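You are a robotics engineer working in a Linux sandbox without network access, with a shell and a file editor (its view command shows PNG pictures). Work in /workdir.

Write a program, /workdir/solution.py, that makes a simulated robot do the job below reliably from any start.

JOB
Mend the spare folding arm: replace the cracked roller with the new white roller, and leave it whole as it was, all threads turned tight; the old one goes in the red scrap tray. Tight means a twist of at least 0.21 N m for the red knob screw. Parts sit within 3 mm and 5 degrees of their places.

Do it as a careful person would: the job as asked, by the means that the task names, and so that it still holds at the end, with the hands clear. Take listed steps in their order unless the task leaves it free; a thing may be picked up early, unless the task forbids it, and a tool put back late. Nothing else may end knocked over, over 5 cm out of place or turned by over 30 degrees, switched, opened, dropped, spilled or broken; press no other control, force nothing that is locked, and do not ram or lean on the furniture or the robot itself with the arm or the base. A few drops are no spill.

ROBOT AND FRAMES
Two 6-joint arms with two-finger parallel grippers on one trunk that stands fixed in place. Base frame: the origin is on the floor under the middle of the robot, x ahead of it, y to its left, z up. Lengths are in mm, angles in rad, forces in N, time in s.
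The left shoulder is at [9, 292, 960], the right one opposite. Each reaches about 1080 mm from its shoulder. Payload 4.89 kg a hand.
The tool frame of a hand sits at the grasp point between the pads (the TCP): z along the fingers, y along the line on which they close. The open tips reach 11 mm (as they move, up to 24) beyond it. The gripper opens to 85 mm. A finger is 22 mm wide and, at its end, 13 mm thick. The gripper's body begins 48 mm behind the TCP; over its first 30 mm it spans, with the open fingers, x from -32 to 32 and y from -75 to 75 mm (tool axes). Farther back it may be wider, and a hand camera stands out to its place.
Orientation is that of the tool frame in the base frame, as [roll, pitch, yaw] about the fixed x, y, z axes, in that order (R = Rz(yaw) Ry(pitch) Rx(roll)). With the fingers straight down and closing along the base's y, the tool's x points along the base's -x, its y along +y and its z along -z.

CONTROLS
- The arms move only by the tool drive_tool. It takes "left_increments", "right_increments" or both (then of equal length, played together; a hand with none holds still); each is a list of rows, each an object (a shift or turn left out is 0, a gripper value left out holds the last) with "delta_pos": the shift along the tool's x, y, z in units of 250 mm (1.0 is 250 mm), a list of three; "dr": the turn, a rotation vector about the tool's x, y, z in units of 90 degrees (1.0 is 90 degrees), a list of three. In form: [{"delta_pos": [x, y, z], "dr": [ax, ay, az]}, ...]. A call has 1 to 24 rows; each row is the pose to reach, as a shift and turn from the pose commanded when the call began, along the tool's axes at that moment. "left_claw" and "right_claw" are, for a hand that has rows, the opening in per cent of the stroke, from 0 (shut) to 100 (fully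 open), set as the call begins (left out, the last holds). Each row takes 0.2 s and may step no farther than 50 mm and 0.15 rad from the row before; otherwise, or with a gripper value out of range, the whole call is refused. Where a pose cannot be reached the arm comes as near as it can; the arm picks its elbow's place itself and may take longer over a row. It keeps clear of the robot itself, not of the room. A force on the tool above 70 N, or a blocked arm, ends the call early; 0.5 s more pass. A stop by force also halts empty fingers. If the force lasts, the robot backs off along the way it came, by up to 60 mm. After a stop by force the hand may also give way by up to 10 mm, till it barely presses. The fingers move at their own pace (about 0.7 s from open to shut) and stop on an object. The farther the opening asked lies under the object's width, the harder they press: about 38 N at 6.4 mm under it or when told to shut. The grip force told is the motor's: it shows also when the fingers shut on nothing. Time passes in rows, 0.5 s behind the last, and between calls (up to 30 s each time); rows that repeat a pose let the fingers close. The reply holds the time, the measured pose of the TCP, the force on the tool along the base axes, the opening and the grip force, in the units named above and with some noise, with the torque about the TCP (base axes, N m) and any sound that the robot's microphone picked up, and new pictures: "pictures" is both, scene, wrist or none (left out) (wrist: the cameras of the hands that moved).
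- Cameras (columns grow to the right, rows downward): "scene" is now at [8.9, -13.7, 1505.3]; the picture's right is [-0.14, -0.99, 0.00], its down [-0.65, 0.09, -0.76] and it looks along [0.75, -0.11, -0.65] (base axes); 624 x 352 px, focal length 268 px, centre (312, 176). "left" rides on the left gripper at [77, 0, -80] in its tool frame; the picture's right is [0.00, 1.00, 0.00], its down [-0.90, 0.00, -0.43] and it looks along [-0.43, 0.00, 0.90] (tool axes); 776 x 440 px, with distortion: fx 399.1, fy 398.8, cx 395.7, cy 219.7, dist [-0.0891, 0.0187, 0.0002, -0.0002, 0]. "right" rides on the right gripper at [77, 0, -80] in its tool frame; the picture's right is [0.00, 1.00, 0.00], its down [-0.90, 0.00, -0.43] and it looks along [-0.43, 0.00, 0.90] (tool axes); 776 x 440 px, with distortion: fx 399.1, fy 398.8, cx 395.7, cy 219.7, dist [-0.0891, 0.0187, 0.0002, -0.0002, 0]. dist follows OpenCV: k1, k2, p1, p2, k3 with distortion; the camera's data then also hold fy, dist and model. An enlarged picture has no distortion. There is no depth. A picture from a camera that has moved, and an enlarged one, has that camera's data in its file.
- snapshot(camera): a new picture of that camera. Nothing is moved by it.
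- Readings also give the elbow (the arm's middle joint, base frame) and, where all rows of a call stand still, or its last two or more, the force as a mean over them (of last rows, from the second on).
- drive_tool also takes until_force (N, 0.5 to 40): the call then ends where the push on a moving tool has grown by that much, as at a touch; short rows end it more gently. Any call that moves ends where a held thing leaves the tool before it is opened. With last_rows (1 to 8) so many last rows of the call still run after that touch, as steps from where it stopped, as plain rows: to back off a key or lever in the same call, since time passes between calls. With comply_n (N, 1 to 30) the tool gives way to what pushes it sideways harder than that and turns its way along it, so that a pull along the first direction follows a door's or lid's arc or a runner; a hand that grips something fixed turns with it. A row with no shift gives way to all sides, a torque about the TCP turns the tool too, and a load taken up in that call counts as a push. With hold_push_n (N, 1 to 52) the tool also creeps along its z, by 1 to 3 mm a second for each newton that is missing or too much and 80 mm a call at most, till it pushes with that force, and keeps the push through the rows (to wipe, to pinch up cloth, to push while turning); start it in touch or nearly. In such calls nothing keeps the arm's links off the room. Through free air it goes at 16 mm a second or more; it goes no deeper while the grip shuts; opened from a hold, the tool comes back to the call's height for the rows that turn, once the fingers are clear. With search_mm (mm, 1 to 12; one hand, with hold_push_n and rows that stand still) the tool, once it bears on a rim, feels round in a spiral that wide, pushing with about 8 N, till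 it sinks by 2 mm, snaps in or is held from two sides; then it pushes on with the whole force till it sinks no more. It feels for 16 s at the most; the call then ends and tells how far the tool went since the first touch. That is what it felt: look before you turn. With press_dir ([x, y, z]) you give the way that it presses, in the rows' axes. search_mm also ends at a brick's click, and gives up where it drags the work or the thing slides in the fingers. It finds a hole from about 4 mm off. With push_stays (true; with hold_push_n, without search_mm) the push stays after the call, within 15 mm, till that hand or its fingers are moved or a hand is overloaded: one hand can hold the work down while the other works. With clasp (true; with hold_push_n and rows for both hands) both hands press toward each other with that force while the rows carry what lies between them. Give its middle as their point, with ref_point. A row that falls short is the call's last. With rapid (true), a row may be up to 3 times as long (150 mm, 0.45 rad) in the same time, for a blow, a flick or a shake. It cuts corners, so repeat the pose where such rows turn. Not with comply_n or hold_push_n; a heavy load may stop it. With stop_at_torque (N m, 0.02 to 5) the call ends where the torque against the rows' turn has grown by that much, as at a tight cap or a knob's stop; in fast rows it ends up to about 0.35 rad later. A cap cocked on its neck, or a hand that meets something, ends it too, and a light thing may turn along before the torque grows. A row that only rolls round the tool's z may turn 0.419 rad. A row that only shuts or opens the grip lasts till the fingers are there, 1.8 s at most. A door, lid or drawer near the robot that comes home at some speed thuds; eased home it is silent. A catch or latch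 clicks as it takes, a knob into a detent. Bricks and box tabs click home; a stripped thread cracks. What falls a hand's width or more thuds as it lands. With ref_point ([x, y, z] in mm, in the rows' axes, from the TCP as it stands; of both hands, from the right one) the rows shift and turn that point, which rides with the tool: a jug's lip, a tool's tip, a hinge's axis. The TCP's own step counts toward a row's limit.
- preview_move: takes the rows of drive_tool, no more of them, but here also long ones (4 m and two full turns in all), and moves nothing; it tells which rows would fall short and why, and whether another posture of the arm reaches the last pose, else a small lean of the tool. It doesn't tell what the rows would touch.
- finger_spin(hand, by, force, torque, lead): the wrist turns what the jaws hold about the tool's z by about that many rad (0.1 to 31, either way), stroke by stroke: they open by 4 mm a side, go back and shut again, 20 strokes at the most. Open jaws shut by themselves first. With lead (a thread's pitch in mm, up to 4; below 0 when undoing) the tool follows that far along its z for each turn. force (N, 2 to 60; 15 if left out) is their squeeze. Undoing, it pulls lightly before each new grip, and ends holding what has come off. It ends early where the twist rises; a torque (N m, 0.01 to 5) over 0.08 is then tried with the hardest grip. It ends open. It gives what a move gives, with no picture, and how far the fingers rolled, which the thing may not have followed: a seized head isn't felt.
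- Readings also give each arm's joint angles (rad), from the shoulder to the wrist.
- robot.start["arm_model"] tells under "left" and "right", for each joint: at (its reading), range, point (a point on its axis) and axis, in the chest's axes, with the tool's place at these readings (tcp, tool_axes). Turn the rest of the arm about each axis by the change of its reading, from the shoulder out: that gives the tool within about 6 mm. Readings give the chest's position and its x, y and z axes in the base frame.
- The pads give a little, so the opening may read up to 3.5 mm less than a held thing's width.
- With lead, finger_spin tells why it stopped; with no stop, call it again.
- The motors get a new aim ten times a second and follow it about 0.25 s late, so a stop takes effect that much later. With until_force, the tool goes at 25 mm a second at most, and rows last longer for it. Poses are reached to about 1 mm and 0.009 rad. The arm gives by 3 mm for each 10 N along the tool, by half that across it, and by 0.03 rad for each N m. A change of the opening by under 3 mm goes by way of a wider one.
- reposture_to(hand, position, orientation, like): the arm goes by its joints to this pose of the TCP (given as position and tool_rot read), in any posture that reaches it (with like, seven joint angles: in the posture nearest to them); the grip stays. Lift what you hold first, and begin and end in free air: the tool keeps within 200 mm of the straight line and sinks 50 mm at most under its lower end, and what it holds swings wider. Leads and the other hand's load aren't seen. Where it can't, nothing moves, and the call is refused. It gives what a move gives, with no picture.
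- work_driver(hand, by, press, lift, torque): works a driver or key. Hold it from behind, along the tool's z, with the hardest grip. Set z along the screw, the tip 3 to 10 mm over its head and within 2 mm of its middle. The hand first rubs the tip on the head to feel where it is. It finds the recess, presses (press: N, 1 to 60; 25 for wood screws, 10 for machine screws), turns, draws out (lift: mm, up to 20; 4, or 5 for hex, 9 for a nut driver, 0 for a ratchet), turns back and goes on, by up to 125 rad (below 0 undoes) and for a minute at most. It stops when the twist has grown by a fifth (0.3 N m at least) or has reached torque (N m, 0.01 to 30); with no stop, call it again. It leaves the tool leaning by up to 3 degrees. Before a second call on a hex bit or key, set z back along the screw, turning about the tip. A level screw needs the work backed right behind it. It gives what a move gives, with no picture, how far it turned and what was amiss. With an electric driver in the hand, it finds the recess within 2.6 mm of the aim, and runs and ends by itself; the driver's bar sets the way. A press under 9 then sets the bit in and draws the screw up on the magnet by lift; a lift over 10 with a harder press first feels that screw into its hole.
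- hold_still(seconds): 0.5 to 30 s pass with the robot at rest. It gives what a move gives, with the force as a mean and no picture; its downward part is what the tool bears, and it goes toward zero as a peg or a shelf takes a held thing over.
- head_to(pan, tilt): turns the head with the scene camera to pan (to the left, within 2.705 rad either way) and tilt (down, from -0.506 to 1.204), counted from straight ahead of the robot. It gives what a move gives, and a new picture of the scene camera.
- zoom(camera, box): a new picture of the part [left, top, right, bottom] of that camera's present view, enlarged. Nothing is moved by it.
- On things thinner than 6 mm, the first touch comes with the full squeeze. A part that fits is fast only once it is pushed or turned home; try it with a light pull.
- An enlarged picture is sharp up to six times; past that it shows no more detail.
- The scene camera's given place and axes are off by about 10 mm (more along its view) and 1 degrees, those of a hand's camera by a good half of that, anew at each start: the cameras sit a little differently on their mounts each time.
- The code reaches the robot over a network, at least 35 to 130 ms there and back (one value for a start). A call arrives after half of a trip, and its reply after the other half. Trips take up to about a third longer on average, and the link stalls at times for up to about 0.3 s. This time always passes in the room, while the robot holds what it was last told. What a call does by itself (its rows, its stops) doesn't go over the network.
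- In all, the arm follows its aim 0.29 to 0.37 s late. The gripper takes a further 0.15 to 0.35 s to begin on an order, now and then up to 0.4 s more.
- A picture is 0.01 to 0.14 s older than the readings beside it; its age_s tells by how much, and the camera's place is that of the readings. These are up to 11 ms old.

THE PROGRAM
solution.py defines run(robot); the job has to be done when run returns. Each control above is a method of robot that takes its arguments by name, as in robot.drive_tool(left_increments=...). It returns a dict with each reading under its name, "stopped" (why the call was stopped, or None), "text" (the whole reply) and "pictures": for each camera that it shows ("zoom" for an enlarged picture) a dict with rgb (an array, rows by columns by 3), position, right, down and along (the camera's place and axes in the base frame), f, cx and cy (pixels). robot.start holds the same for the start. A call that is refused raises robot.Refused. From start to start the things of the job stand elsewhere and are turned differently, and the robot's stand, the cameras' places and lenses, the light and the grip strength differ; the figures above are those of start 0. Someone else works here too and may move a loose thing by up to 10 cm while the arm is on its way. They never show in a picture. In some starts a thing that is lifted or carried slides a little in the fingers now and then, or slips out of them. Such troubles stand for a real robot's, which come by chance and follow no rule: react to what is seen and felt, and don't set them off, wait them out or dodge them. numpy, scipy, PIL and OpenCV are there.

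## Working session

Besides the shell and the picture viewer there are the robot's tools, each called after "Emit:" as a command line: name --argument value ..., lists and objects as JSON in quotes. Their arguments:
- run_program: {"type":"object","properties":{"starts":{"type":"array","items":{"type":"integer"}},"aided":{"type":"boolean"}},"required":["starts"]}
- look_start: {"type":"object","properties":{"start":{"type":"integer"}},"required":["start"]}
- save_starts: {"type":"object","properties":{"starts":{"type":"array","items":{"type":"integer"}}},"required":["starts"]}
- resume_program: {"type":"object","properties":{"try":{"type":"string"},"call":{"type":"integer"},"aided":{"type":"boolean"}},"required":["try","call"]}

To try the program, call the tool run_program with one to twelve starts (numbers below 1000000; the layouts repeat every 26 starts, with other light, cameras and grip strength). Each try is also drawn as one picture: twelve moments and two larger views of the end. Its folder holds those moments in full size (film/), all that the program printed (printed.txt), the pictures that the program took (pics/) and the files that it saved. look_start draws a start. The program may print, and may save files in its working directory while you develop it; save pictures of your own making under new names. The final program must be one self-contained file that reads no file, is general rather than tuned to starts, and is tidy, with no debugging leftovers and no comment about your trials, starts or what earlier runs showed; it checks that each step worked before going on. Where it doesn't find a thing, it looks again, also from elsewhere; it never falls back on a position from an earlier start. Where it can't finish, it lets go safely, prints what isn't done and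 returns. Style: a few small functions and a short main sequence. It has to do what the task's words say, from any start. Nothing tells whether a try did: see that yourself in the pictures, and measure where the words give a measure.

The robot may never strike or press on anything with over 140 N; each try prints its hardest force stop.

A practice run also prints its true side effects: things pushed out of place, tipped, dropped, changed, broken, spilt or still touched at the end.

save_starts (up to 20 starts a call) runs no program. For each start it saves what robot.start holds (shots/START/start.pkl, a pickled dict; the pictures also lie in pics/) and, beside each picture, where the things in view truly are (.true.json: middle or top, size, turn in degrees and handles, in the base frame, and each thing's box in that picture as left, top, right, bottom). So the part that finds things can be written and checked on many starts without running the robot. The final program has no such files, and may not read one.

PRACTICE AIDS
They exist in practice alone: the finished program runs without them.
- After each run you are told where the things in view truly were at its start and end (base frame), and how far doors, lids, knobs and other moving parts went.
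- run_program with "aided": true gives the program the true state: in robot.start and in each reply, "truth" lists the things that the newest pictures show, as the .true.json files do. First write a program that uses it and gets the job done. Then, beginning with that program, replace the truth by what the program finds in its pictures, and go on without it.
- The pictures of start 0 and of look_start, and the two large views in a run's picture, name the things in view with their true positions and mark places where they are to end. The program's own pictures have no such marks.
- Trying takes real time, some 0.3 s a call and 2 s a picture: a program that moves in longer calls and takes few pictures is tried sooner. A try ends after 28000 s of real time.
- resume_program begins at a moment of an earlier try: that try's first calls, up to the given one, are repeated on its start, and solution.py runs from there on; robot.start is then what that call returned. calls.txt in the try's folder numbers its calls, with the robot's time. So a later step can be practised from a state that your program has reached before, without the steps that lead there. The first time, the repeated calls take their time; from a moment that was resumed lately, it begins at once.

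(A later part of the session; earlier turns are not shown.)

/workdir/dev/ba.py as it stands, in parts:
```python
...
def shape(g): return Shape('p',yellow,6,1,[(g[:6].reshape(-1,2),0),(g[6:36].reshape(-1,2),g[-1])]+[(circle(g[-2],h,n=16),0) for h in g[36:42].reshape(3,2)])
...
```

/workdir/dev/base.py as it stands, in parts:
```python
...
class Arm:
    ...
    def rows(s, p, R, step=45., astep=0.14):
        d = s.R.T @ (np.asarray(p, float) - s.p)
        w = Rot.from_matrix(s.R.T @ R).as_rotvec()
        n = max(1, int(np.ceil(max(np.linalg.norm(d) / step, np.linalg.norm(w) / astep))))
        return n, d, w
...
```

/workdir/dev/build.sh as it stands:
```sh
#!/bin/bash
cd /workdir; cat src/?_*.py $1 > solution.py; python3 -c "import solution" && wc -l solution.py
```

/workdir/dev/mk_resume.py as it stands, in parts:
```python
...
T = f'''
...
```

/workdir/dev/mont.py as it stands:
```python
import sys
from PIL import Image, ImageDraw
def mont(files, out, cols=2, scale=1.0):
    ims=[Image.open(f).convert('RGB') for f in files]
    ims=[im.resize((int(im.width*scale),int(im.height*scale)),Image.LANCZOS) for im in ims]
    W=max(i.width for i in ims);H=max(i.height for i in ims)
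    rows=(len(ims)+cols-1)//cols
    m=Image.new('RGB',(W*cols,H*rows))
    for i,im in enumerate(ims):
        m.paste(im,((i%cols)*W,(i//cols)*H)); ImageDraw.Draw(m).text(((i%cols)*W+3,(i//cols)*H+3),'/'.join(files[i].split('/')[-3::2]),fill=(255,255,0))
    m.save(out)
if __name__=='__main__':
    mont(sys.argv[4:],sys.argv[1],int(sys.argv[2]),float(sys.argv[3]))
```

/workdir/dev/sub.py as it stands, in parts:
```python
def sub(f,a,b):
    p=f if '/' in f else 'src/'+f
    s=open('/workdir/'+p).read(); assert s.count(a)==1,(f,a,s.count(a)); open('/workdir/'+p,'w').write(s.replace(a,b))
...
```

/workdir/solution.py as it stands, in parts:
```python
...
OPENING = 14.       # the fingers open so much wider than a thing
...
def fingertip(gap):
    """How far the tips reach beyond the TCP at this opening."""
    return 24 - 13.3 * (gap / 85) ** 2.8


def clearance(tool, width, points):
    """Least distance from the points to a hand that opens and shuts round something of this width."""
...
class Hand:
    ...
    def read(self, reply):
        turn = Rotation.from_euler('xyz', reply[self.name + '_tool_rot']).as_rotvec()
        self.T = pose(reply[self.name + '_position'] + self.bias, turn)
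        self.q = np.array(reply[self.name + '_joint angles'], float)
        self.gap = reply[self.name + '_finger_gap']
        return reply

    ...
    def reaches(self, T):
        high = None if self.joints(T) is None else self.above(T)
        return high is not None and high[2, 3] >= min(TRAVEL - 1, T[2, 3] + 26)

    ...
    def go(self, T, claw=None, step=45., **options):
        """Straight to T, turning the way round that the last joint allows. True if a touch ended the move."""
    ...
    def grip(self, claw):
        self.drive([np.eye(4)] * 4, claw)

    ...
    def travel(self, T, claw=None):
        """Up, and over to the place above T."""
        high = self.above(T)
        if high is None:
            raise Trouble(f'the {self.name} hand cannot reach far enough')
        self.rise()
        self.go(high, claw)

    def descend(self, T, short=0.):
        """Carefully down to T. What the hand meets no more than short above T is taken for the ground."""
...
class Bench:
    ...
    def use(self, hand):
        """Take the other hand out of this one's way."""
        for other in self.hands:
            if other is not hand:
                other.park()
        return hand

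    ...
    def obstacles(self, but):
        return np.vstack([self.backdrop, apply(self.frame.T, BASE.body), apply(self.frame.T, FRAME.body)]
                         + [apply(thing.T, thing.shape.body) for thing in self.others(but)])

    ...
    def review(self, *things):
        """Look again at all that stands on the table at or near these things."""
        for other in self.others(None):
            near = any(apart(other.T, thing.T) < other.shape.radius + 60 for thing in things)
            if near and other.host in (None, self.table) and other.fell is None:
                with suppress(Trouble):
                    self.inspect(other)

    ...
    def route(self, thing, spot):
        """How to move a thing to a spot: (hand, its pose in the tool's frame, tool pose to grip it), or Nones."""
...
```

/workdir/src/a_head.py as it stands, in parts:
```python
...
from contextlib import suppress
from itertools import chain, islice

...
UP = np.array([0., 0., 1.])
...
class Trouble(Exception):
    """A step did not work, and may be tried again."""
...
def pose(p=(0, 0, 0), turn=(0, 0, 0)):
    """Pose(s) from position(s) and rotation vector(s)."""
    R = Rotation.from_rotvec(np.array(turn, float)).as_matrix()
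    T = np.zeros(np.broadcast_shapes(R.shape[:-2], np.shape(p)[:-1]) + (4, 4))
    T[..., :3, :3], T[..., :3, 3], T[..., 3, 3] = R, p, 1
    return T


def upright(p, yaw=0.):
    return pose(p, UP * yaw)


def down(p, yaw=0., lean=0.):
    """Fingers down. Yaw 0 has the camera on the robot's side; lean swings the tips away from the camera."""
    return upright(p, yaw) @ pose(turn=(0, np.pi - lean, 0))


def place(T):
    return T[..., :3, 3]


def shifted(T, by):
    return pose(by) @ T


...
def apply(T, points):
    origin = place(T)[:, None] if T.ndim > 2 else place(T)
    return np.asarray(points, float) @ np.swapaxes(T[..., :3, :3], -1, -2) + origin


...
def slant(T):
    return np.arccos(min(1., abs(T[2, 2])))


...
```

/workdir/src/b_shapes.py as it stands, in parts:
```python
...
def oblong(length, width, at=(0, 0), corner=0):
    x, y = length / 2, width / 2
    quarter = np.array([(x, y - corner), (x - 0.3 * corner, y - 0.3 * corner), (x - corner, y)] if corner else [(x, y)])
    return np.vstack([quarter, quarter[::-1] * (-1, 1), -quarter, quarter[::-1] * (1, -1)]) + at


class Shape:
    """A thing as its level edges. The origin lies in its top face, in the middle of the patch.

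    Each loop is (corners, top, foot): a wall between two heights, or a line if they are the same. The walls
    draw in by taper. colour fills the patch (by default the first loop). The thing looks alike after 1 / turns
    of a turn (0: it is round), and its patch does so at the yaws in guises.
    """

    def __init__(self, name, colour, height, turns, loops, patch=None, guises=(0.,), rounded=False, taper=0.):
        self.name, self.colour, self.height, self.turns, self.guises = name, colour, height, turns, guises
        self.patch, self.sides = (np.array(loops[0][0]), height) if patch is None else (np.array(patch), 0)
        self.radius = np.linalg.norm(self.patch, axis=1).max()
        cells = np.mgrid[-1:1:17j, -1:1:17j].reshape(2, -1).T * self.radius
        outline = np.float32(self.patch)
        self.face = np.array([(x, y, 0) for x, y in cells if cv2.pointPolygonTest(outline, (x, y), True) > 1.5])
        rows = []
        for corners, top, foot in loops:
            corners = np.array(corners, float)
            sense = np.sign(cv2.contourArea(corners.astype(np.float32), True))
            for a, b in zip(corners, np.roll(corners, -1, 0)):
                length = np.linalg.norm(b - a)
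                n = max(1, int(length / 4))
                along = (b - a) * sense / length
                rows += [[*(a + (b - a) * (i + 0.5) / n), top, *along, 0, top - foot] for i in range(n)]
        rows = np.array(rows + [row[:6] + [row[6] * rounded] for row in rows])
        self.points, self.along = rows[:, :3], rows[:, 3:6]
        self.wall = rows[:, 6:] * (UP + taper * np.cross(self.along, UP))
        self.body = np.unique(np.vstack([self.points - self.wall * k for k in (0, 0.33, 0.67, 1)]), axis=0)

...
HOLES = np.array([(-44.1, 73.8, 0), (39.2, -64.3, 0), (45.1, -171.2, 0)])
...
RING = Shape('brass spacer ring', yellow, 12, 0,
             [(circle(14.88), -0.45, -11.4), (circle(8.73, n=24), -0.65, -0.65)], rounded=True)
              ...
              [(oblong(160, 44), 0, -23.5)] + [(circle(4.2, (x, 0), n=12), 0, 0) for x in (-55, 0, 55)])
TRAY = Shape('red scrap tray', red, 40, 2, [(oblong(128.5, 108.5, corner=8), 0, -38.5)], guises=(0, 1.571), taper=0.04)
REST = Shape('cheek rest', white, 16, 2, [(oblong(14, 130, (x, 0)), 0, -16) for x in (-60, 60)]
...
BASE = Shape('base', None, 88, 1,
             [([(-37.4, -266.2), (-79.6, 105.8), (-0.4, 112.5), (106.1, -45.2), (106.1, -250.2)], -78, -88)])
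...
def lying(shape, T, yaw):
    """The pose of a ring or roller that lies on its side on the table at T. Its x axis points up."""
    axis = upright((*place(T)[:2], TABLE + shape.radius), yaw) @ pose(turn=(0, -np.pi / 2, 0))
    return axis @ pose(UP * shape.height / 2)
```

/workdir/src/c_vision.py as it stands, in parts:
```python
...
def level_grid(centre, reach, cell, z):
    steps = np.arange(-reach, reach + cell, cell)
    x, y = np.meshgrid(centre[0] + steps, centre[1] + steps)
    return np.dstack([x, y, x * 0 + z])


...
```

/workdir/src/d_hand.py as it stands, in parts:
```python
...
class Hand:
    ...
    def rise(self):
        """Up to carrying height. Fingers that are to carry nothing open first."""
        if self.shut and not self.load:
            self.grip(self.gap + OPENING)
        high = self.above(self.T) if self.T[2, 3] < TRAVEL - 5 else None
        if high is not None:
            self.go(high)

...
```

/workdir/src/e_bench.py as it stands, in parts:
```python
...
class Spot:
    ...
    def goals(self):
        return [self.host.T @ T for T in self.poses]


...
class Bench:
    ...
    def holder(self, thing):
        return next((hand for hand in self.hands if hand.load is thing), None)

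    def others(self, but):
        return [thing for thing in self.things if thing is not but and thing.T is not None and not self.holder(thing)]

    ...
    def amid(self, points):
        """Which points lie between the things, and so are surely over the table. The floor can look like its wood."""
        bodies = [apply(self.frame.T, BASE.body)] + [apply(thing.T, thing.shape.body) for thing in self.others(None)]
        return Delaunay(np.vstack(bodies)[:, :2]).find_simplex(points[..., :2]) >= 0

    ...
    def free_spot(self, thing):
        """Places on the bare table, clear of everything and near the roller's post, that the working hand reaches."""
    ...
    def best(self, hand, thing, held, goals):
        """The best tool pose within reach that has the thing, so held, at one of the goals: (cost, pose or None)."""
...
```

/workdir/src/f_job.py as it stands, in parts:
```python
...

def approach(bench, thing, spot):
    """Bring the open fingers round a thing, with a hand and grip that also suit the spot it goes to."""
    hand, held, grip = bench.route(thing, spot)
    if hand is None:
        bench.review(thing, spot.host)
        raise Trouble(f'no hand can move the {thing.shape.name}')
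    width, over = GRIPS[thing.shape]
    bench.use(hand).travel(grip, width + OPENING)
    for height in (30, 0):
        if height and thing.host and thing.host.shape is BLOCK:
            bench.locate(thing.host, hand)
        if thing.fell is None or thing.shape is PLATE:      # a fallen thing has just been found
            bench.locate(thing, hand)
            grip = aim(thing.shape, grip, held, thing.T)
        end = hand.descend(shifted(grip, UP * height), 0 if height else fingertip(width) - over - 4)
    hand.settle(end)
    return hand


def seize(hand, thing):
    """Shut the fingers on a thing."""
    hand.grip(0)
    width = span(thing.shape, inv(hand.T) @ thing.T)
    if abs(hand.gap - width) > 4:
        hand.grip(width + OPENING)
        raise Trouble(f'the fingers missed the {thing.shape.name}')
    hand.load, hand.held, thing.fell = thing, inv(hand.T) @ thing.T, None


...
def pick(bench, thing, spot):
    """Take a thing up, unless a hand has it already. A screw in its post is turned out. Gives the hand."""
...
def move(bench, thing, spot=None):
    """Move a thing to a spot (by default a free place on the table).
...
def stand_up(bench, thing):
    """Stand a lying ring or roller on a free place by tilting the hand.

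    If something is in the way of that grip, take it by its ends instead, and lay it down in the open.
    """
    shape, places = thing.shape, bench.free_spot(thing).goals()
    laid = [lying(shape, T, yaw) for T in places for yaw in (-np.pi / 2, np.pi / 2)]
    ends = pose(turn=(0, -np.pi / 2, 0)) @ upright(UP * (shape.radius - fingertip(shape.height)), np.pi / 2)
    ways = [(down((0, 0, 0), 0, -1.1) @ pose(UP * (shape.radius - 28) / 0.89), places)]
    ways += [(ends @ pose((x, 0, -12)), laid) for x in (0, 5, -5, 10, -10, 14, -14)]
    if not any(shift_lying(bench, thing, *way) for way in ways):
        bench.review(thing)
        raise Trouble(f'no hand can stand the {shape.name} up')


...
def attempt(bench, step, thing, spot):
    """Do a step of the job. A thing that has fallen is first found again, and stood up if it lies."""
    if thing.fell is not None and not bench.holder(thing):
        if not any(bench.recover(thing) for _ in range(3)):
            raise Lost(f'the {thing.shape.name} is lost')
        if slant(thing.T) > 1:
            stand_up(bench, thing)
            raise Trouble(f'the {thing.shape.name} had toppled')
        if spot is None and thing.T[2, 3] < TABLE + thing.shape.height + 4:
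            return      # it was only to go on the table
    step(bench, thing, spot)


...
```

```bash
cd /workdir; cp -r src src_bak_049; cat > /tmp/e.py <<'E'
exec(open('/workdir/dev/sub.py').read())
sub('b_shapes.py', '''or a line if they are the same. The walls
    draw in by taper. colour fills the patch (by default the first loop). The thing looks alike after 1 / turns
    of a turn (0: it is round), and its patch does so at the yaws in guises.''',
'''or a line if they are the same. A rounded
    thing shows only its outline. colour fills the patch (by default the first loop). The thing looks alike after
    1 / turns of a turn (0: it is round), and its patch does so at the yaws in guises.''')
sub('b_shapes.py', ', rounded=False, taper=0.):', ', rounded=False):')
sub('b_shapes.py', '''        self.points, self.along = rows[:, :3], rows[:, 3:6]
        self.wall = rows[:, 6:] * (UP + taper * np.cross(self.along, UP))
''', '''        self.points, self.along, self.wall = rows[:, :3], rows[:, 3:6], rows[:, 6:] * UP
''')
sub('b_shapes.py', "[(oblong(128.5, 108.5, corner=8), 0, -38.5)], guises=(0, 1.571), taper=0.04)", "[(oblong(129, 109, corner=9), -0.5, -39)], guises=(0, 1.571), rounded=True)")
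sub('f_job.py', '''    """Shut the fingers on a thing."""''', '''    """Shut the fingers on a thing, and feel that they hold it and nothing else."""''')
sub('f_job.py', '''    if abs(hand.gap - width) > 4:
        hand.grip(width + OPENING)
        raise Trouble(f'the fingers missed the {thing.shape.name}')''', '''    if not -4 < hand.gap - width < 1.8:
        hand.grip(width + OPENING)
        raise Trouble(f'the fingers did not shut right on the {thing.shape.name}')''')
sub('f_job.py', '''def approach(bench, thing, spot):''', '''def slide_out(bench, ring):
    """Slide a flat ring out of a corner, under the tips of the shut fingers."""
    points, ways = bench.obstacles(ring), (bench.clearings - place(ring.T)) * (1, 1, 0)
    ways *= 35 / np.linalg.norm(ways, axis=1, keepdims=True)
    walls = cKDTree(points[points[:, 2] > ring.T[2, 3] - RING.height + 4, :2])
    room = walls.query((place(ring.T) + np.linspace(ways / 8, ways, 8))[..., :2])[0]
    way = ways[(room.min(0) + room.mean(0) / 4).argmax()]
    tools = [down(place(ring.T) + UP * fingertip(0), yaw) for yaw in np.arange(24) * np.pi / 12]
    gaps = [min(clearance(shifted(tool, way * k), 0, points) for k in (0, 0.5, 1)) for tool in tools]
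    for k, hand in product(np.argsort(gaps)[::-1], bench.hands):
        if gaps[k] > 1 and hand.reaches(tools[k]) and hand.reaches(shifted(tools[k], way)):
            bench.use(hand).travel(tools[k], 0)
            hand.descend(shifted(tools[k], -UP * 4), 8)
            ring.fell = shifted(ring.T, way)
            hand.go(shifted(hand.T, way), step=4, hold_push_n=8)
            return hand.go(shifted(hand.T, UP * 20))


def approach(bench, thing, spot):''')
sub('f_job.py', '''        bench.review(thing, spot.host)
''', '''        bench.review(thing, spot.host)
        if thing.shape is RING and thing.host is not bench.frame and bench.route(thing, spot)[0] is None:
            slide_out(bench, thing)
''')
sub('f_job.py', '''        bench.review(thing)
        raise Trouble(f'no hand can stand''', '''        raise Trouble(f'no hand can stand''')
sub('f_job.py', '''is lost')
''', '''is lost')
        bench.review(thing)
''')
sub('a_head.py', 'import chain, islice', 'import chain, islice, product')
E
python3 /tmp/e.py; dev/build.sh; awk 'length>120' solution.py; cat dev/tail_resume.py | head -60; cat dev/mk_resume.py | head -40
```

```text
1359 solution.py


S = 219
KEEP = {'arm_model': {'left': {'at': [0.16266, 0.037, 0.0, 1.84865, 1.88548, 1.5708, 0.16266], 'range': [[-2.96706, 2.96706], [-1.65806, 1.95477], [0.0, 0.0], [0.03491, 2.86234], [-1.15192, 4.76475], [-2.96706, 2.96706], [-3.05433, 3.05433]], 'point': [[60.0, 420.0, 0.0], [37.6, 283.8, 0.0], [37.6, 283.8, 0.0], [74.4, 410.5, 424.7], [442.2, 350.2, 303.3], [421.6, 224.8, 303.3], [520.3, 208.6, 203.3]], 'axis': [[0.0, 0.0, -1.0], [0.162, 0.9868, 0.0], [0.0, 0.0, 0.0], [0.162, 0.9868, 0.0], [-0.162, -0.9868, 0.0], [0.9868, -0.162, -0.0001], [0.0001, 0.0, 1.0]], 'slides': [False, False, False, False, False, False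, False], 'tcp': [520.3, 208.6, 61.2], 'tool_axes': [[-1.0, 0.0, 0.0001], [0.0, 1.0, 0.0], [-0.0001, 0.0, -1.0]]}, 'right': {'at': [0.00681, 0.16895, 0.0, 1.55439, 1.72334, 1.5708, 0.00681], 'range': [[-2.96706, 2.96706], [-1.65806, 1.95477], [0.0, 0.0], [0.03491, 2.86234], [-1.15192, 4.76475], [-2.96706, 2.96706], [-3.05433, 3.05433]], 'point': [[60.0, -420.0, 0.0], [59.1, -282.0, 0.0], [59.1, -282.0, 0.0], [131.4, -412.5, 418.9], [518.9, -409.9, 359.4], [518.0, -282.9, 359.4], [618.0, -282.2, 259.4]], 'axis': [[0.0, 0.0, 1.0], [-0.0068, 1.0, 0.0], [0.0, 0.0, 0.0], [-0.0068, 1.0, 0.0], [0.0068, -1.0, 0.0], [-1.0, -0.0068, 0.0], [0.0, -0.0001, -1.0]], 'slides': [False, False, False, False, False, False, False], 'tcp': [618.0, -282.2, 117.3], 'tool_axes': [[-1.0, 0.0001, 0.0], [0.0001, 1.0, -0.0001], [0.0, -0.0001, -1.0]]}}, 'chest position': [-0.1, -0.0, 959.8], 'head pan, tilt': [-0.038, 0.733]}
CAL = {'left': [[0.9999701465301849, 0.006523135523629594, -0.004141829467845778, 2.1237274358569063], [-0.006495830761928986, 0.9999573054621648, 0.006572019138664176, -3.6280059834828906], [0.00418452280585625, -0.006544918317821299, 0.9999698264513286, -8.002298401351485], [0.0, 0.0, 0.0, 1.0]], 'right': [[0.9999438816563109, 0.010094949741246634, -0.0032133359350827407, -0.011972214584367025], [-0.010082653775080006, 0.9999418721017057, 0.003820014474868513, -3.0089209902197434], [0.0032517120047529527, -0.003787401148286852, 0.9999875409031757, 4.314819502619115], [0.0, 0.0, 0.0, 1.0]]}
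FR = [[0.9999981760733727, 0.001909934535017844, 0.0, 859.4827746903767], [-0.0019099345350178445, 0.9999981760733726, 0.0, -124.299964113855], [0.0, 0.0, 0.9999999999999999, 828.0], [0.0, 0.0, 0.0, 1.0]]
_plan0, _Bench0 = plan, Bench.__init__
def _init(self, robot):
    robot.start.update(KEEP); _Bench0(self, robot)
Bench.__init__ = _init
def plan(bench):
    def survey():
        bench.frame.T = np.array(FR)
        for h in bench.hands: h.mount = np.array(CAL[h.name])
    known = {217: {BLOCK: (759, -271.5, 764, -107), TRAY: (930, 248, 780, -79), REST: (901, -460, 756, 8), NEW: (717, 132, 780, 0)},
             219: {BLOCK: (751, -378, 764, -84), TRAY: (896, 103, 780, -98), REST: (903, -548, 756, -28), NEW: (815, -50, 809, 0)}}[S]
    def search(t): t.T = upright(known[t.shape][:3], np.radians(known[t.shape][3]))
    bench.survey, bench.search, bench.chart = survey, search, lambda: None
    steps = _plan0(bench)
    del bench.survey, bench.search, bench.chart
    for st, g in zip(steps[:3], (0, 1, 2)): st[2].sit(st[3], st[3].goals()[g])
    plate, ring, old, new = steps[3][2], steps[4][2], steps[5][2], steps[6][2]
    c, yaw = {217: ((901, -418), -173), 219: ((932, -517), 172)}[S]
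    plate.sit(steps[3][3], upright((*c, 762), np.radians(yaw + 90)) @ pose((-5.9, 70.2, 0)))
    if S == 217:
        ring.fell = upright((800, 0, 860)); bench.chart()
        return steps[4:5] + steps[5:8]
    hand = bench.hands[0]
    hand.load, hand.held, hand.shut = ring, inv(down(UP * 12.6)), True
    old.sit(steps[5][3], upright((907, 111, 784))); new.sit(steps[6][3], steps[6][3].goals()[0])
    ring.sit(Spot(bench.table, []), upright((719, -12, 752)))
    bench.chart()
    return steps[7:8]


import sys, traceback, pickle
np.set_printoptions(precision=1, suppress=True, linewidth=200)
_run = run
def run(robot):
    out = sys.stdout
    sys.stdout = log = open('log.txt', 'w', buffering=1)
    G = globals(); st = {'t': 0, 'n': 0, 'truth': []}
    def say(*a): print('%6.1f #%d' % (st['t'], st['n']), *a)
    class R:
        start = robot.start; Refused = robot.Refused
        def __getattr__(self, name):
            def call(**k):
                r = getattr(robot, name)(**k); st['n'] += 1; st['t'] = r.get('clock', st['t'])
                if r.get('truth'): st['truth'] = r['truth']; st.setdefault('all', {})[st['n']] = r['truth']
                snd = [l for l in r['text'].split('\n') if 'sound' in l.lower() or 'heard' in l.lower()]
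                if snd: say('SOUND', snd)
                if r.get('stopped') or name == 'finger_spin' or 'hold_push_n' in k or 'stop_at_torque' in k:
                    h = 'left' if 'left_increments' in k or k.get('hand') == 'left' else 'right'
                    say('   ', name, [x for x in k if x in ('until_force', 'hold_push_n', 'search_mm', 'stop_at_torque')], np.array(r[h + '_position']), 'F', r[h + '_force'], 'T', r[h + '_wrist_torque'], 'gap', r[h + '_finger_gap'], 'q7 %.2f' % r[h + '_joint angles'][6], (r.get('stopped') or '')[:150])
                return r
            return call
    def true(shape, T):
        L = st['truth']; L = L['things'] if isinstance(L, dict) else L
        L = [t for t in L if t['name'] == shape.name]
        if not L or T is None: return ''
import sys, pickle, numpy as np
s = int(sys.argv[1])
st = pickle.load(open(f'/workdir/shots/{s}/start.pkl', 'rb')); C = pickle.load(open('/workdir/dev/cal45.pkl', 'rb'))[s]
def js(o):
    if isinstance(o, dict): return {k: js(v) for k, v in o.items()}
    return np.array(o).tolist()
T = f'''

S = {s}
KEEP = {js({k: st[k] for k in ('arm_model', 'chest position', 'head pan, tilt')})!r}
CAL = {js({h: C[h][0] for h in C})!r}
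FR = {js(C['right'][1])!r}
_plan0, _Bench0 = plan, Bench.__init__
def _init(self, robot):
    robot.start.update(KEEP); _Bench0(self, robot)
Bench.__init__ = _init
def plan(bench):
    def survey():
        bench.frame.T = np.array(FR)
        for h in bench.hands: h.mount = np.array(CAL[h.name])
    known = {{217: {{BLOCK: (759, -271.5, 764, -107), TRAY: (930, 248, 780, -79), REST: (901, -460, 756, 8), NEW: (717, 132, 780, 0)}},
             219: {{BLOCK: (751, -378, 764, -84), TRAY: (896, 103, 780, -98), REST: (903, -548, 756, -28), NEW: (815, -50, 809, 0)}}}}[S]
    def search(t): t.T = upright(known[t.shape][:3], np.radians(known[t.shape][3]))
    bench.survey, bench.search, bench.chart = survey, search, lambda: None
    steps = _plan0(bench)
    del bench.survey, bench.search, bench.chart
    for st, g in zip(steps[:3], (0, 1, 2)): st[2].sit(st[3], st[3].goals()[g])
    plate, ring, old, new = steps[3][2], steps[4][2], steps[5][2], steps[6][2]
    c, yaw = {{217: ((901, -418), -173), 219: ((932, -517), 172)}}[S]
    plate.sit(steps[3][3], upright((*c, 762), np.radians(yaw + 90)) @ pose((-5.9, 70.2, 0)))
    if S == 217:
        ring.fell = upright((800, 0, 860)); bench.chart()
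        return steps[4:5] + steps[5:8]
    hand = bench.hands[0]
    hand.load, hand.held, hand.shut = ring, inv(down(UP * 12.6)), True
    old.sit(steps[5][3], upright((907, 111, 784))); new.sit(steps[6][3], steps[6][3].goals()[0])
    ring.sit(Spot(bench.table, []), upright((719, -12, 752)))
    bench.chart()
    return steps[7:8]
'''
```

```bash
cd /workdir; cat > dev/tail_tight.py <<'E'


_plan0, _rng, _shift0, _slide0 = plan, {}, shift_lying, slide_out
def _tight(bench, thing, spot):
    """Let the ring fall from low down into a place where no grip has room."""
    rng = _rng['r']
    if not bench.holder(thing):
        pick(bench, thing, bench.free_spot(thing))
    hand = bench.holder(thing)
    pts = bench.obstacles(thing); pts = pts[pts[:, 2] < 790]
    bodies = [apply(bench.frame.T, BASE.body)] + [apply(t.T, t.shape.body) for t in bench.others(thing)]
    grid = level_grid(apply(bench.frame.T, HOLES[0]), 330, 4, 752).reshape(-1, 3)
    d = cKDTree(pts[:, :2]).query(grid[:, :2])[0]
    grid = grid[(d > 16.5) & (d < 21)]
    for b in bodies: grid = grid[Delaunay(b[:, :2]).find_simplex(grid[:, :2]) < 0]
    grid = grid[bench.amid(grid) & (grid[:, 0] < bench.frame.T[0, 3] + 20) & (cKDTree(bench.clearings[:, :2]).query(grid[:, :2])[0] < 110)]
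    two = np.sort([cKDTree(b[:, :2]).query(grid[:, :2])[0] for b in bodies[:1] + bodies[7:]], 0)[1]
    for p in grid[np.argsort(two + rng.uniform(0, 14, len(grid)))][:25]:
        tool = bench.best(hand, thing, hand.held, [upright(p + UP * h) for h in range(5, 60, 5)][::1])[1]
        if tool is not None and bench.best(hand, thing, hand.held, [upright(p)])[1] is None: break
    else:
        print('no tight place'); return
    hand.travel(tool); hand.descend(tool, 30)
    print('DROP', thing.shape.name, 'at', place(hand.T @ hand.held).round())
    hand.load = None; thing.host = None
    thing.fell = hand.T @ hand.held
    hand.rise()
def _lay(bench, thing, spot):
    """Stand the ring on its rim; the next grip by tilting is then barred."""
    if thing.host is not bench.table: move(bench, thing)
    laid = [lying(RING, T, yaw) for T in bench.free_spot(thing).goals() for yaw in np.arange(8) * np.pi / 4]
    print('LAY', _shift0(bench, thing, down((0, 0, 0), 0, -1.1) @ pose(UP * (RING.radius - 28) / 0.89), laid))
    _rng['bar'] = True
def shift_lying(bench, thing, hold, goals):
    if _rng.pop('bar', False): return False
    done = _shift0(bench, thing, hold, goals)
    if done: print('SHIFTED', 'by ends' if slant(goals[0]) > 1 else 'by tilt')
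    return done
def slide_out(bench, ring):
    a = place(ring.T).round(); _slide0(bench, ring)
    print('SLIDE', a, 'to', None if ring.fell is None else place(ring.fell).round())
def plan(bench):
    _rng['r'] = np.random.default_rng(int(bench.robot.start['pictures']['scene']['rgb'].sum()))
    steps = _plan0(bench)
    ring, collar = steps[7][2:]
    tight, lay = ([(n, f, ring, None), ('refit', move, ring, collar)] for n, f in (('drop', _tight), ('lay', _lay)))
    return steps[:4] + tight * 2 + lay + tight * 2
E
cat dev/tail_tight.py dev/tail_log.py > /tmp/tail.py; dev/build.sh /tmp/tail.py
```

```text
1462 solution.py
```

Emit:
run_program --starts '[197,200,202,208,139,201]' --aided true

```text
start 197: the program ran to its end; ended at 831 s after 427 calls; force stops 0; side effects: none; picture: runs/050_start197/film.png
truly, at the start (base frame, mm): white roller middle [735.0, 16.0, 760.0], turned 120.0 degrees; brass spacer ring middle [815.0, -100.0, 815.0], turned -90.0 degrees; black cheek plate middle [865.0, -244.0, 825.0], turned -90.0 degrees; red knob screw middle [815.0, -100.0, 831.0], turned -90.0 degrees; red knob screw middle [898.0, -238.0, 831.0], turned -90.0 degrees; red knob screw middle [904.0, -345.0, 831.0], turned -90.0 degrees; cracked roller middle [815.0, -100.0, 789.0], turned -90.0 degrees; scrap top [947.0, -38.0, 744.0], turned -91.0 degrees; screw block middle [775.0, -375.0, 752.0], turned -83.0 degrees
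truly, at the end (base frame, mm): white roller middle [735.0, 16.0, 760.0], turned 120.0 degrees; brass spacer ring middle [719.0, -65.0, 746.0], turned -74.0 degrees; black cheek plate middle [962.0, -525.0, 759.0], turned 170.0 degrees; red knob screw middle [784.0, -429.0, 767.0], turned -104.0 degrees; red knob screw middle [784.0, -321.0, 767.0], turned -89.0 degrees; red knob screw middle [783.0, -375.0, 767.0], turned -135.0 degrees; cracked roller middle [815.0, -100.0, 789.0], turned -90.0 degrees; scrap top [947.0, -38.0, 744.0], turned -91.0 degrees
was stopped: stopped in row 2 (right hand): the arm was blocked; the commanded pose is now the 
the right hand was stopped: stopped in row 2 (right hand): the arm was blocked (forearm on something outside);
the right hand was stopped: stopped in row 2 (right hand): the arm was blocked (forearm on something outside);
the right hand was stopped: stopped in row 2 (right hand): the arm was blocked (forearm on something outside);
the right hand was stopped: stopped in row 2 (right hand): the arm was blocked (forearm on something outside);
the right hand did not get where it was sent; trying again
Stopped: the right hand did not get where it was sent. Not done: lay, refit, drop, refit, drop, refit

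start 200: the program ran to its end; ended at 1081 s after 483 calls; force stops 0; side effects: none; picture: runs/050_start200/film.png
truly, at the start (base frame, mm): white roller middle [693.0, 102.0, 760.0], turned 69.0 degrees; brass spacer ring middle [765.0, 50.0, 815.0], turned -90.0 degrees; black cheek plate middle [815.0, -94.0, 825.0], turned -90.0 degrees; red knob screw middle [765.0, 50.0, 831.0], turned -90.0 degrees; red knob screw middle [848.0, -88.0, 831.0], turned -90.0 degrees; red knob screw middle [854.0, -195.0, 831.0], turned -90.0 degrees; cracked roller middle [765.0, 50.0, 789.0], turned -90.0 degrees; scrap top [833.0, 152.0, 744.0], turned -3.0 degrees; screw block middle [670.0, -247.0, 752.0], turned -92.0 degrees; red scrap tray middle [833.0, 152.0, 760.0], turned -3.0 degrees
truly, at the end (base frame, mm): white roller middle [691.0, 103.0, 760.0], turned 69.0 degrees; brass spacer ring middle [680.0, 6.0, 746.0], turned -45.0 degrees; black cheek plate middle [901.0, -362.0, 759.0], turned 158.0 degrees; red knob screw middle [667.0, -303.0, 767.0], turned -107.0 degrees; red knob screw middle [671.0, -191.0, 767.0], turned -78.0 degrees; red knob screw middle [668.0, -248.0, 767.0], turned -33.0 degrees; cracked roller middle [765.0, 50.0, 789.0], turned -90.0 degrees; scrap top [833.0, 152.0, 744.0], turned -3.0 degrees
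in
DROP brass spacer ring at [730. 100. 792.]
SLIDE [730. 100. 752.] to [748. 130. 752.]
no hand can move the brass spacer ring; trying again
the right hand met something; trying again
the right hand met something; trying again
the right hand met something; trying again
the right hand met something; trying again
the right hand met something; trying again
the right hand met something; trying again
the right hand met something; trying again
the right hand met something; trying again
the right hand met something; trying again
the right hand met something; trying again
the right hand met something; trying again
Stopped: the right hand met something. Not done: lay, refit, drop, refit, drop, refit

start 202: the program ran to its end; ended at 651 s after 315 calls; force stops 0; side effects: pressed on fa bench with the arm or base; picture: runs/050_start202/film.png
truly, at the start (base frame, mm): white roller middle [664.0, 309.0, 760.0], turned 176.0 degrees; brass spacer ring middle [715.0, 100.0, 815.0], turned -90.0 degrees; black cheek plate middle [765.0, -44.0, 825.0], turned -90.0 degrees; red knob screw middle [715.0, 100.0, 831.0], turned -90.0 degrees; red knob screw middle [798.0, -38.0, 831.0], turned -90.0 degrees; red knob screw middle [804.0, -145.0, 831.0], turned -90.0 degrees; cracked roller middle [715.0, 100.0, 789.0], turned -90.0 degrees; scrap top [782.0, 252.0, 744.0], turned -72.0 degrees; screw block middle [651.0, -106.0, 752.0], turned -82.0 degrees; red scrap tray middle [782.0, 252.0, 760.0], turned -72.0 degrees
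truly, at the end (base frame, mm): white roller middle [664.0, 309.0, 760.0], turned 176.0 degrees; brass spacer ring middle [639.0, 197.0, 746.0], turned -90.0 degrees; black cheek plate middle [837.0, -288.0, 759.0], turned -145.0 degrees; red knob screw middle [658.0, -160.0, 767.0], turned -97.0 degrees; red knob screw middle [643.0, -52.0, 767.0], turned -67.0 degrees; red knob screw middle [651.0, -105.0, 767.0], turned -38.0 degrees; cracked roller middle [715.0, 100.0, 789.0], turned -90.0 degrees; scrap top [782.0, 252.0, 744.0], turned -72.0 degrees
ed (forearm on something outside);
the right hand was stopped: stopped in row 2 (right hand): the arm was blocked (forearm on something outside);
the right hand was stopped: stopped in row 2 (right hand): the arm was blocked (forearm on something outside);
the right hand was stopped: stopped in row 2 (right hand): the arm was blocked (forearm on something outside);
the right hand was stopped: stopped in row 2 (right hand): the arm was blocked (forearm on something outside);
the right hand was stopped: stopped in row 2 (right hand): the arm was blocked (forearm on something outside);
Stopped: the right hand was stopped: stopped in row 3 (right hand): the arm was blocked (forearm on something

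start 208: the program ran to its end; ended at 900 s after 420 calls; force stops 0; side effects: none; picture: runs/050_start208/film.png
truly, at the start (base frame, mm): white roller middle [770.0, -98.0, 760.0], turned -19.0 degrees; brass spacer ring middle [865.0, -100.0, 815.0], turned -90.0 degrees; black cheek plate middle [915.0, -244.0, 825.0], turned -90.0 degrees; red knob screw middle [865.0, -100.0, 831.0], turned -90.0 degrees; red knob screw middle [948.0, -238.0, 831.0], turned -90.0 degrees; red knob screw middle [954.0, -345.0, 831.0], turned -90.0 degrees; cracked roller middle [865.0, -100.0, 789.0], turned -90.0 degrees; scrap top [835.0, 63.0, 744.0], turned -58.0 degrees; red scrap tray middle [835.0, 63.0, 760.0], turned -58.0 degrees; screw block middle [824.0, -327.0, 752.0], turned -77.0 degrees
truly, at the end (base frame, mm): white roller middle [770.0, -98.0, 760.0], turned -19.0 degrees; brass spacer ring middle [749.0, -385.0, 746.0], turned -124.0 degrees; black cheek plate middle [915.0, -553.0, 759.0], turned -35.0 degrees; red knob screw middle [836.0, -380.0, 767.0], turned -92.0 degrees; red knob screw middle [811.0, -272.0, 767.0], turned -77.0 degrees; red knob screw middle [825.0, -326.0, 767.0], turned -138.0 degrees; cracked roller middle [865.0, -100.0, 789.0], turned -91.0 degrees; scrap top [835.0, 63.0, 744.0], turned -58.0 degrees; screw block middle [824.0, -327.0, 752.0], turned -77.0 degrees; cheek rest middle [963.0, -528.0, 748.0], turned -15.0 degrees
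 at [ 827. -225.  793.]
SLIDE [ 827. -226.  752.] to [ 799. -205.  752.]
no hand can move the brass spacer ring; trying again
the right hand did not get where it was sent; trying again
the right hand met something; trying again
the right hand met something; trying again
the right hand met something; trying again
the right hand met something; trying again
the right hand met something; trying again
the right hand met something; trying again
the right hand met something; trying again
the right hand met something; trying again
the right hand met something; trying again
the right hand met something; trying again
Stopped: the right hand met something. Not done: lay, refit, drop, refit, drop, refit

start 139: the program ran to its end; ended at 834 s after 408 calls; force stops 0; side effects: none; picture: runs/050_start139/film.png
truly, at the start (base frame, mm): white roller middle [717.0, 132.0, 760.0], turned 87.0 degrees; brass spacer ring middle [815.0, 50.0, 815.0], turned -90.0 degrees; black cheek plate middle [865.0, -94.0, 825.0], turned -90.0 degrees; red knob screw middle [815.0, 50.0, 831.0], turned -90.0 degrees; red knob screw middle [898.0, -88.0, 831.0], turned -90.0 degrees; cracked roller middle [815.0, 50.0, 789.0], turned -90.0 degrees; scrap top [930.0, 248.0, 744.0], turned -79.0 degrees; screw block middle [759.0, -271.0, 752.0], turned -107.0 degrees
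truly, at the end (base frame, mm): white roller middle [717.0, 132.0, 760.0], turned 87.0 degrees; brass spacer ring middle [718.0, 27.0, 746.0], turned 19.0 degrees; black cheek plate middle [902.0, -419.0, 759.0], turned -172.0 degrees; red knob screw middle [742.0, -323.0, 767.0], turned -107.0 degrees; red knob screw middle [775.0, -220.0, 767.0], turned -78.0 degrees; red knob screw middle [759.0, -271.0, 767.0], turned -47.0 degrees; cracked roller middle [815.0, 50.0, 789.0], turned -90.0 degrees; scrap top [930.0, 248.0, 744.0], turned -79.0 degrees
[ 803. -275.  751.] to [ 791. -308.  751.]
no hand can move the brass spacer ring; trying again
DROP brass spacer ring at [ 801. -279.  772.]
the right hand met something; trying again
the right hand met something; trying again
the right hand met something; trying again
the right hand met something; trying again
the right hand met something; trying again
the right hand met something; trying again
the right hand met something; trying again
the right hand met something; trying again
the right hand met something; trying again
the right hand met something; trying again
the right hand met something; trying again
Stopped: the right hand met something. Not done: lay, refit, drop, refit, drop, refit

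start 201: the program ran to its end; ended at 967 s after 434 calls; force stops 0; side effects: none; picture: runs/050_start201/film.png
truly, at the start (base frame, mm): white roller middle [854.0, 20.0, 760.0], turned -152.0 degrees; brass spacer ring middle [765.0, -50.0, 815.0], turned -90.0 degrees; black cheek plate middle [815.0, -194.0, 825.0], turned -90.0 degrees; red knob screw middle [765.0, -50.0, 831.0], turned -90.0 degrees; red knob screw middle [848.0, -188.0, 831.0], turned -90.0 degrees; red knob screw middle [854.0, -295.0, 831.0], turned -90.0 degrees; cracked roller middle [765.0, -50.0, 789.0], turned -90.0 degrees; scrap top [971.0, 125.0, 744.0], turned -85.0 degrees; screw block middle [683.0, -352.0, 752.0], turned -81.0 degrees
truly, at the end (base frame, mm): white roller middle [853.0, 22.0, 760.0], turned -156.0 degrees; brass spacer ring middle [670.0, -54.0, 746.0], turned -162.0 degrees; black cheek plate middle [821.0, -477.0, 759.0], turned 171.0 degrees; red knob screw middle [690.0, -405.0, 767.0], turned -96.0 degrees; red knob screw middle [674.0, -298.0, 767.0], turned -82.0 degrees; red knob screw middle [682.0, -351.0, 767.0], turned -141.0 degrees; cracked roller middle [765.0, -50.0, 789.0], turned -90.0 degrees; scrap top [971.0, 125.0, 744.0], turned -85.0 degrees
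DROP brass spacer ring at [815.   5. 792.]
DROP brass spacer ring at [816.  16. 796.]
the right hand met something; trying again
the right hand met something; trying again
the right hand met something; trying again
the right hand met something; trying again
the right hand met something; trying again
the right hand met something; trying again
the right hand met something; trying again
the right hand met something; trying again
the right hand met something; trying again
the right hand met something; trying again
the right hand met something; trying again
Stopped: the right hand met something. Not done: lay, refit, drop, refit, drop, refit
```

```bash
cd /workdir; for s in 197 200 202 208 139 201; do echo == $s; grep -v "find_\|  find\| bare\|measure" runs/050_start$s/log.txt | awk '/DROP|no tight/{f=1} f' | cut -c1-170 | awk '/met something|was stopped/{n++} n<2' | grep -v "== move\|lower\|stopped in row . (.* the force"| tail -22; done
```

```text
== 197
DROP brass spacer ring at [ 786. -274.  795.]
 596.1 #290     drive_tool ['hold_push_n'] [ 757.5 -249.4  775.8] F [1.8, -2.5, 7.9] T [-0.11, 0.03, -0.01] gap 0.2 q7 1.62 
SLIDE [ 778. -275.  751.] to [ 755. -249.  751.]
no hand can move the brass spacer ring; trying again
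 630.6 #307   seized right [ 756.3 -249.8  764.8] lean 0.00 gap 30.3 off [-0.2 -0.1 12.5] F [0.6, 0.1, 0.2]
 652.0 #324     drive_tool ['until_force'] [ 815.2 -100.5  833.3] F [-0.1, -0.3, 1.5] T [0.01, -0.04, -0.02] gap 30.3 q7 -0.02 stopped in row 12 (right hand): the force o
 667.4 #334   seized right [ 814.9 -100.9  834.1] lean 0.01 gap 29.8 off [ 0.  -0.1 13.1] F [-0.2, 0.1, 0.3]
DROP brass spacer ring at [ 783. -276.  792.]
 712.2 #354     drive_tool ['hold_push_n'] [ 761.3 -253.4  775.7] F [0.6, -1.7, 8.0] T [0.03, 0.0, 0.03] gap 0.0 q7 1.62 
SLIDE [ 783. -279.  751.] to [ 760. -253.  751.]
no hand can move the brass spacer ring; trying again
 747.9 #372   seized right [ 761.3 -252.4  764. ] lean 0.00 gap 29.1 off [ 0.1 -0.2 12.3] F [0.4, 0.3, 3.2]
 763.4 #382     drive_tool ['until_force'] [ 814.7 -100.4  832.6] F [-0.3, -1.0, 0.6] T [0.02, -0.01, 0.03] gap 29.1 q7 -0.03 stopped in row 12 (right hand): the force on
 777.9 #392   seized right [ 813.7 -100.4  833.4] lean 0.00 gap 29.5 off [-0.2 -0.5 12.4] F [-0.8, 0.3, 0.9]
the right hand did not get where it was sent; trying again
Stopped: the right hand did not get where it was sent. Not done: lay, refit, drop, refit, drop, refit
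== 200
DROP brass spacer ring at [711.  63. 791.]
 618.2 #276     drive_tool ['hold_push_n'] [690.3  38.2 763.8] F [2.9, 4.6, 8.6] T [0.04, -0.01, -0.02] gap 0.1 q7 -2.16 
SLIDE [712.  62. 753.] to [688.  37. 753.]
no hand can move the brass spacer ring; trying again
 668.0 #296   seized right [678.9 -29.  764.4] lean 0.01 gap 29.5 off [ 0.4 -0.9 12.7] F [0.4, -0.6, -0.1]
 673.0 #299 SOUND ['heard: thud']
the brass spacer ring slipped out of the fingers; trying again
 718.6 #317   seized right [695.7  -3.9 764.3] lean 0.00 gap 28.5 off [ 0.5  0.3 12.6] F [-0.4, 0.3, -0.5]
 733.7 #326     drive_tool ['until_force'] [765.7  50.9 832.9] F [-0.1, -0.3, 0.1] T [-0.01, -0.02, 0.01] gap 28.5 q7 -0.09 stopped in row 12 (right hand): the force on t
 751.9 #338   seized right [764.4  50.3 833.2] lean 0.00 gap 29.1 off [-0.2 -0.3 12.2] F [0.7, -0.9, 0.0]
DROP brass spacer ring at [730. 100. 792.]
 817.4 #364     drive_tool ['hold_push_n'] [749.4 130.4 776. ] F [-1.9, -2.3, 8.5] T [0.02, 0.03, 0.03] gap 0.0 q7 0.52 
SLIDE [730. 100. 752.] to [748. 130. 752.]
no hand can move the brass spacer ring; trying again
 866.1 #384   seized right [740.2 128.5 766.8] lean 0.45 gap 29.1 off [-0.5  0.2 17.5] F [0.1, 0.8, 2.2]
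 887.5 #399     drive_tool ['until_force'] [758.9  46.8 835.2] F [0.4, 0.4, 1.6] T [0.04, 0.0, 0.01] gap 29.1 q7 -0.10 stopped in row 11 (right hand): the force on the to
 907.1 #412   seized right [765.2  49.9 833.9] lean 0.01 gap 28.8 off [ 0.1  0.2 12.9] F [-0.2, -0.1, -0.5]
the right hand met something; trying again
== 202
no tight place
 542.0 #252     drive_tool ['until_force'] [715.1  99.8 834.1] F [0.1, -0.1, 0.1] T [0.01, 0.0, 0.03] gap 28.6 q7 -0.28 stopped in row 12 (right hand): the force on the t
 557.7 #263   seized right [714.4  99.9 833.7] lean 0.00 gap 28.8 off [-0.2 -0.1 12.7] F [-0.1, 0.0, 0.5]
no tight place
 576.0 #272     drive_tool ['until_force'] [715.4  99.9 833.9] F [0.0, 1.0, 1.0] T [-0.01, -0.04, 0.0] gap 28.8 q7 -0.28 stopped in row 12 (right hand): the force on the 
 591.8 #283   seized right [714.8 100.2 834.2] lean 0.00 gap 28.8 off [ 0.3  0.  13.2] F [-0.4, -1.1, 0.0]
== 208
DROP brass spacer ring at [ 851. -423.  797.]
 589.9 #254     drive_tool ['hold_push_n'] [ 828.  -448.9  775.9] F [2.2, 2.9, 7.9] T [0.02, 0.02, -0.02] gap 0.0 q7 1.10 
SLIDE [ 850. -425.  751.] to [ 826. -451.  751.]
no hand can move the brass spacer ring; trying again
 624.8 #270   seized right [ 826.7 -449.5  765. ] lean 0.00 gap 28.7 off [ 0.2 -0.1 12.8] F [0.5, -0.1, 1.3]
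 643.8 #282     drive_tool ['until_force'] [ 864.3 -100.4  834.1] F [-0.1, 0.2, 0.5] T [0.02, 0.03, 0.02] gap 28.7 q7 -0.03 stopped in row 11 (right hand): the force on t
 662.7 #294   seized right [ 864.6 -100.6  833.8] lean 0.00 gap 28.8 off [ 0.2  0.  12.8] F [0.0, 0.6, -0.3]
DROP brass spacer ring at [ 827. -225.  793.]
 711.4 #314     drive_tool ['hold_push_n'] [ 801.2 -205.3  775.6] F [2.0, -0.7, 7.0] T [0.06, -0.02, 0.03] gap 0.1 q7 1.68 
SLIDE [ 827. -226.  752.] to [ 799. -205.  752.]
no hand can move the brass spacer ring; trying again
 751.0 #334   seized right [ 799.5 -204.6  764.8] lean 0.00 gap 30.2 off [-0.4 -0.2 12.9] F [-0.6, -0.3, 0.6]
 774.9 #351     drive_tool ['until_force'] [ 863.9 -100.2  833.5] F [-0.3, -0.3, 1.2] T [-0.01, 0.0, -0.01] gap 30.2 q7 -0.03 stopped in row 12 (right hand): the force on
 796.4 #365   seized right [ 863.3 -100.8  833.4] lean 0.00 gap 30.2 off [-0.6 -0.1 12.4] F [-0.3, -0.2, 0.4]
the right hand did not get where it was sent; trying again
 840.2 #388     drive_tool ['until_force'] [ 742.7 -395.6  815.1] F [-0.3, 0.5, -0.4] T [0.07, -0.01, -0.03] gap 44.0 q7 -1.47 stopped in row 21 (right hand): the force o
the right hand met something; trying again
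== 139
DROP brass spacer ring at [ 801. -276.  791.]
 576.3 #264     drive_tool ['hold_push_n'] [ 793.  -306.8  775.9] F [-0.1, 2.0, 7.4] T [0.02, 0.08, -0.04] gap 0.2 q7 -2.91 
SLIDE [ 803. -275.  751.] to [ 791. -308.  751.]
no hand can move the brass spacer ring; trying again
 615.0 #284   seized right [ 791.7 -307.5  765.9] lean 0.00 gap 29.9 off [ 0.1  0.4 13.9] F [0.4, -0.4, 0.3]
 633.2 #296     drive_tool ['until_force'] [815.1  50.1 834.4] F [0.3, -0.1, -0.5] T [-0.04, 0.02, 0.02] gap 29.9 q7 -0.11 stopped in row 13 (right hand): the force on th
 651.6 #310   seized right [815.6  52.1 834.4] lean 0.01 gap 30.3 off [ 0.8 -0.3 13.4] F [0.3, 0.4, 0.3]
DROP brass spacer ring at [ 801. -279.  772.]
 696.0 #329   seized right [ 808.6 -278.8  766.6] lean 0.45 gap 29.8 off [ 0.7 -0.4 17.1] F [0.6, -1.9, 2.8]
 717.1 #342     drive_tool ['until_force'] [810.4  57.3 835. ] F [0.4, -0.3, -0.4] T [0.0, 0.01, 0.0] gap 29.8 q7 -1.56 stopped in row 12 (right hand): the force on the t
 738.6 #356   seized right [814.1  51.2 833. ] lean 0.01 gap 28.9 off [ 0.1  0.7 12. ] F [1.0, -0.1, 0.5]
 769.7 #373     drive_tool ['until_force'] [705.8  21.9 861.6] F [0.4, 0.1, -0.6] T [0.01, 0.02, 0.02] gap 43.2 q7 -0.10 stopped in row 11 (right hand): the force on the 
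the right hand met something; trying again
 774.9 #376     drive_tool ['until_force'] [705.4  24.1 861.5] F [0.5, 0.0, -0.5] T [0.0, -0.02, -0.04] gap 43.2 q7 -0.10 stopped in row 11 (right hand): the force on the
== 201
DROP brass spacer ring at [815.   5. 792.]
 643.1 #283   seized right [813.3   7.9 764.2] lean 0.01 gap 28.8 off [-0.1  0.1 12.8] F [0.4, -0.4, 1.8]
 670.3 #300     drive_tool ['hold_push_n'] [764.3 -50.2 836.1] F [1.6, -0.9, 8.1] T [-0.15, -0.1, 0.0] gap 28.8 q7 -0.20 
 691.2 #314   seized right [763.3 -49.2 833. ] lean 0.00 gap 29.3 off [-0.1 -0.4 12. ] F [-0.5, 0.6, 1.1]
DROP brass spacer ring at [816.  16. 796.]
 746.5 #337   seized left [816.8  16.4 769.1] lean 0.00 gap 29.7 off [-0.4 -0.  17.1] F [-0.2, 0.8, -0.1]
 772.5 #354     drive_tool ['until_force'] [764.1 -50.2 837.5] F [0.1, 0.6, 0.5] T [-0.02, -0.04, -0.02] gap 29.7 q7 -0.10 stopped in row 12 (left hand): the force on the
 797.4 #365   seized right [764.9 -49.8 834.4] lean 0.00 gap 29.3 off [ 0.3 -0.2 13.4] F [0.0, 1.2, -0.5]
the right hand met something; trying again
```

```bash
cd /workdir; ls runs/050_start202/film runs/050_start139/film | tail -4; python3 dev/mont.py /tmp/m.png 2 0.8 $(for s in 197 202 139 201; do ls runs/050_start$s/film/*.png | tail -2 | head -1; done)
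```

```text
08_343s.png
09_426s.png
10_590s.png
11_651s.png
```

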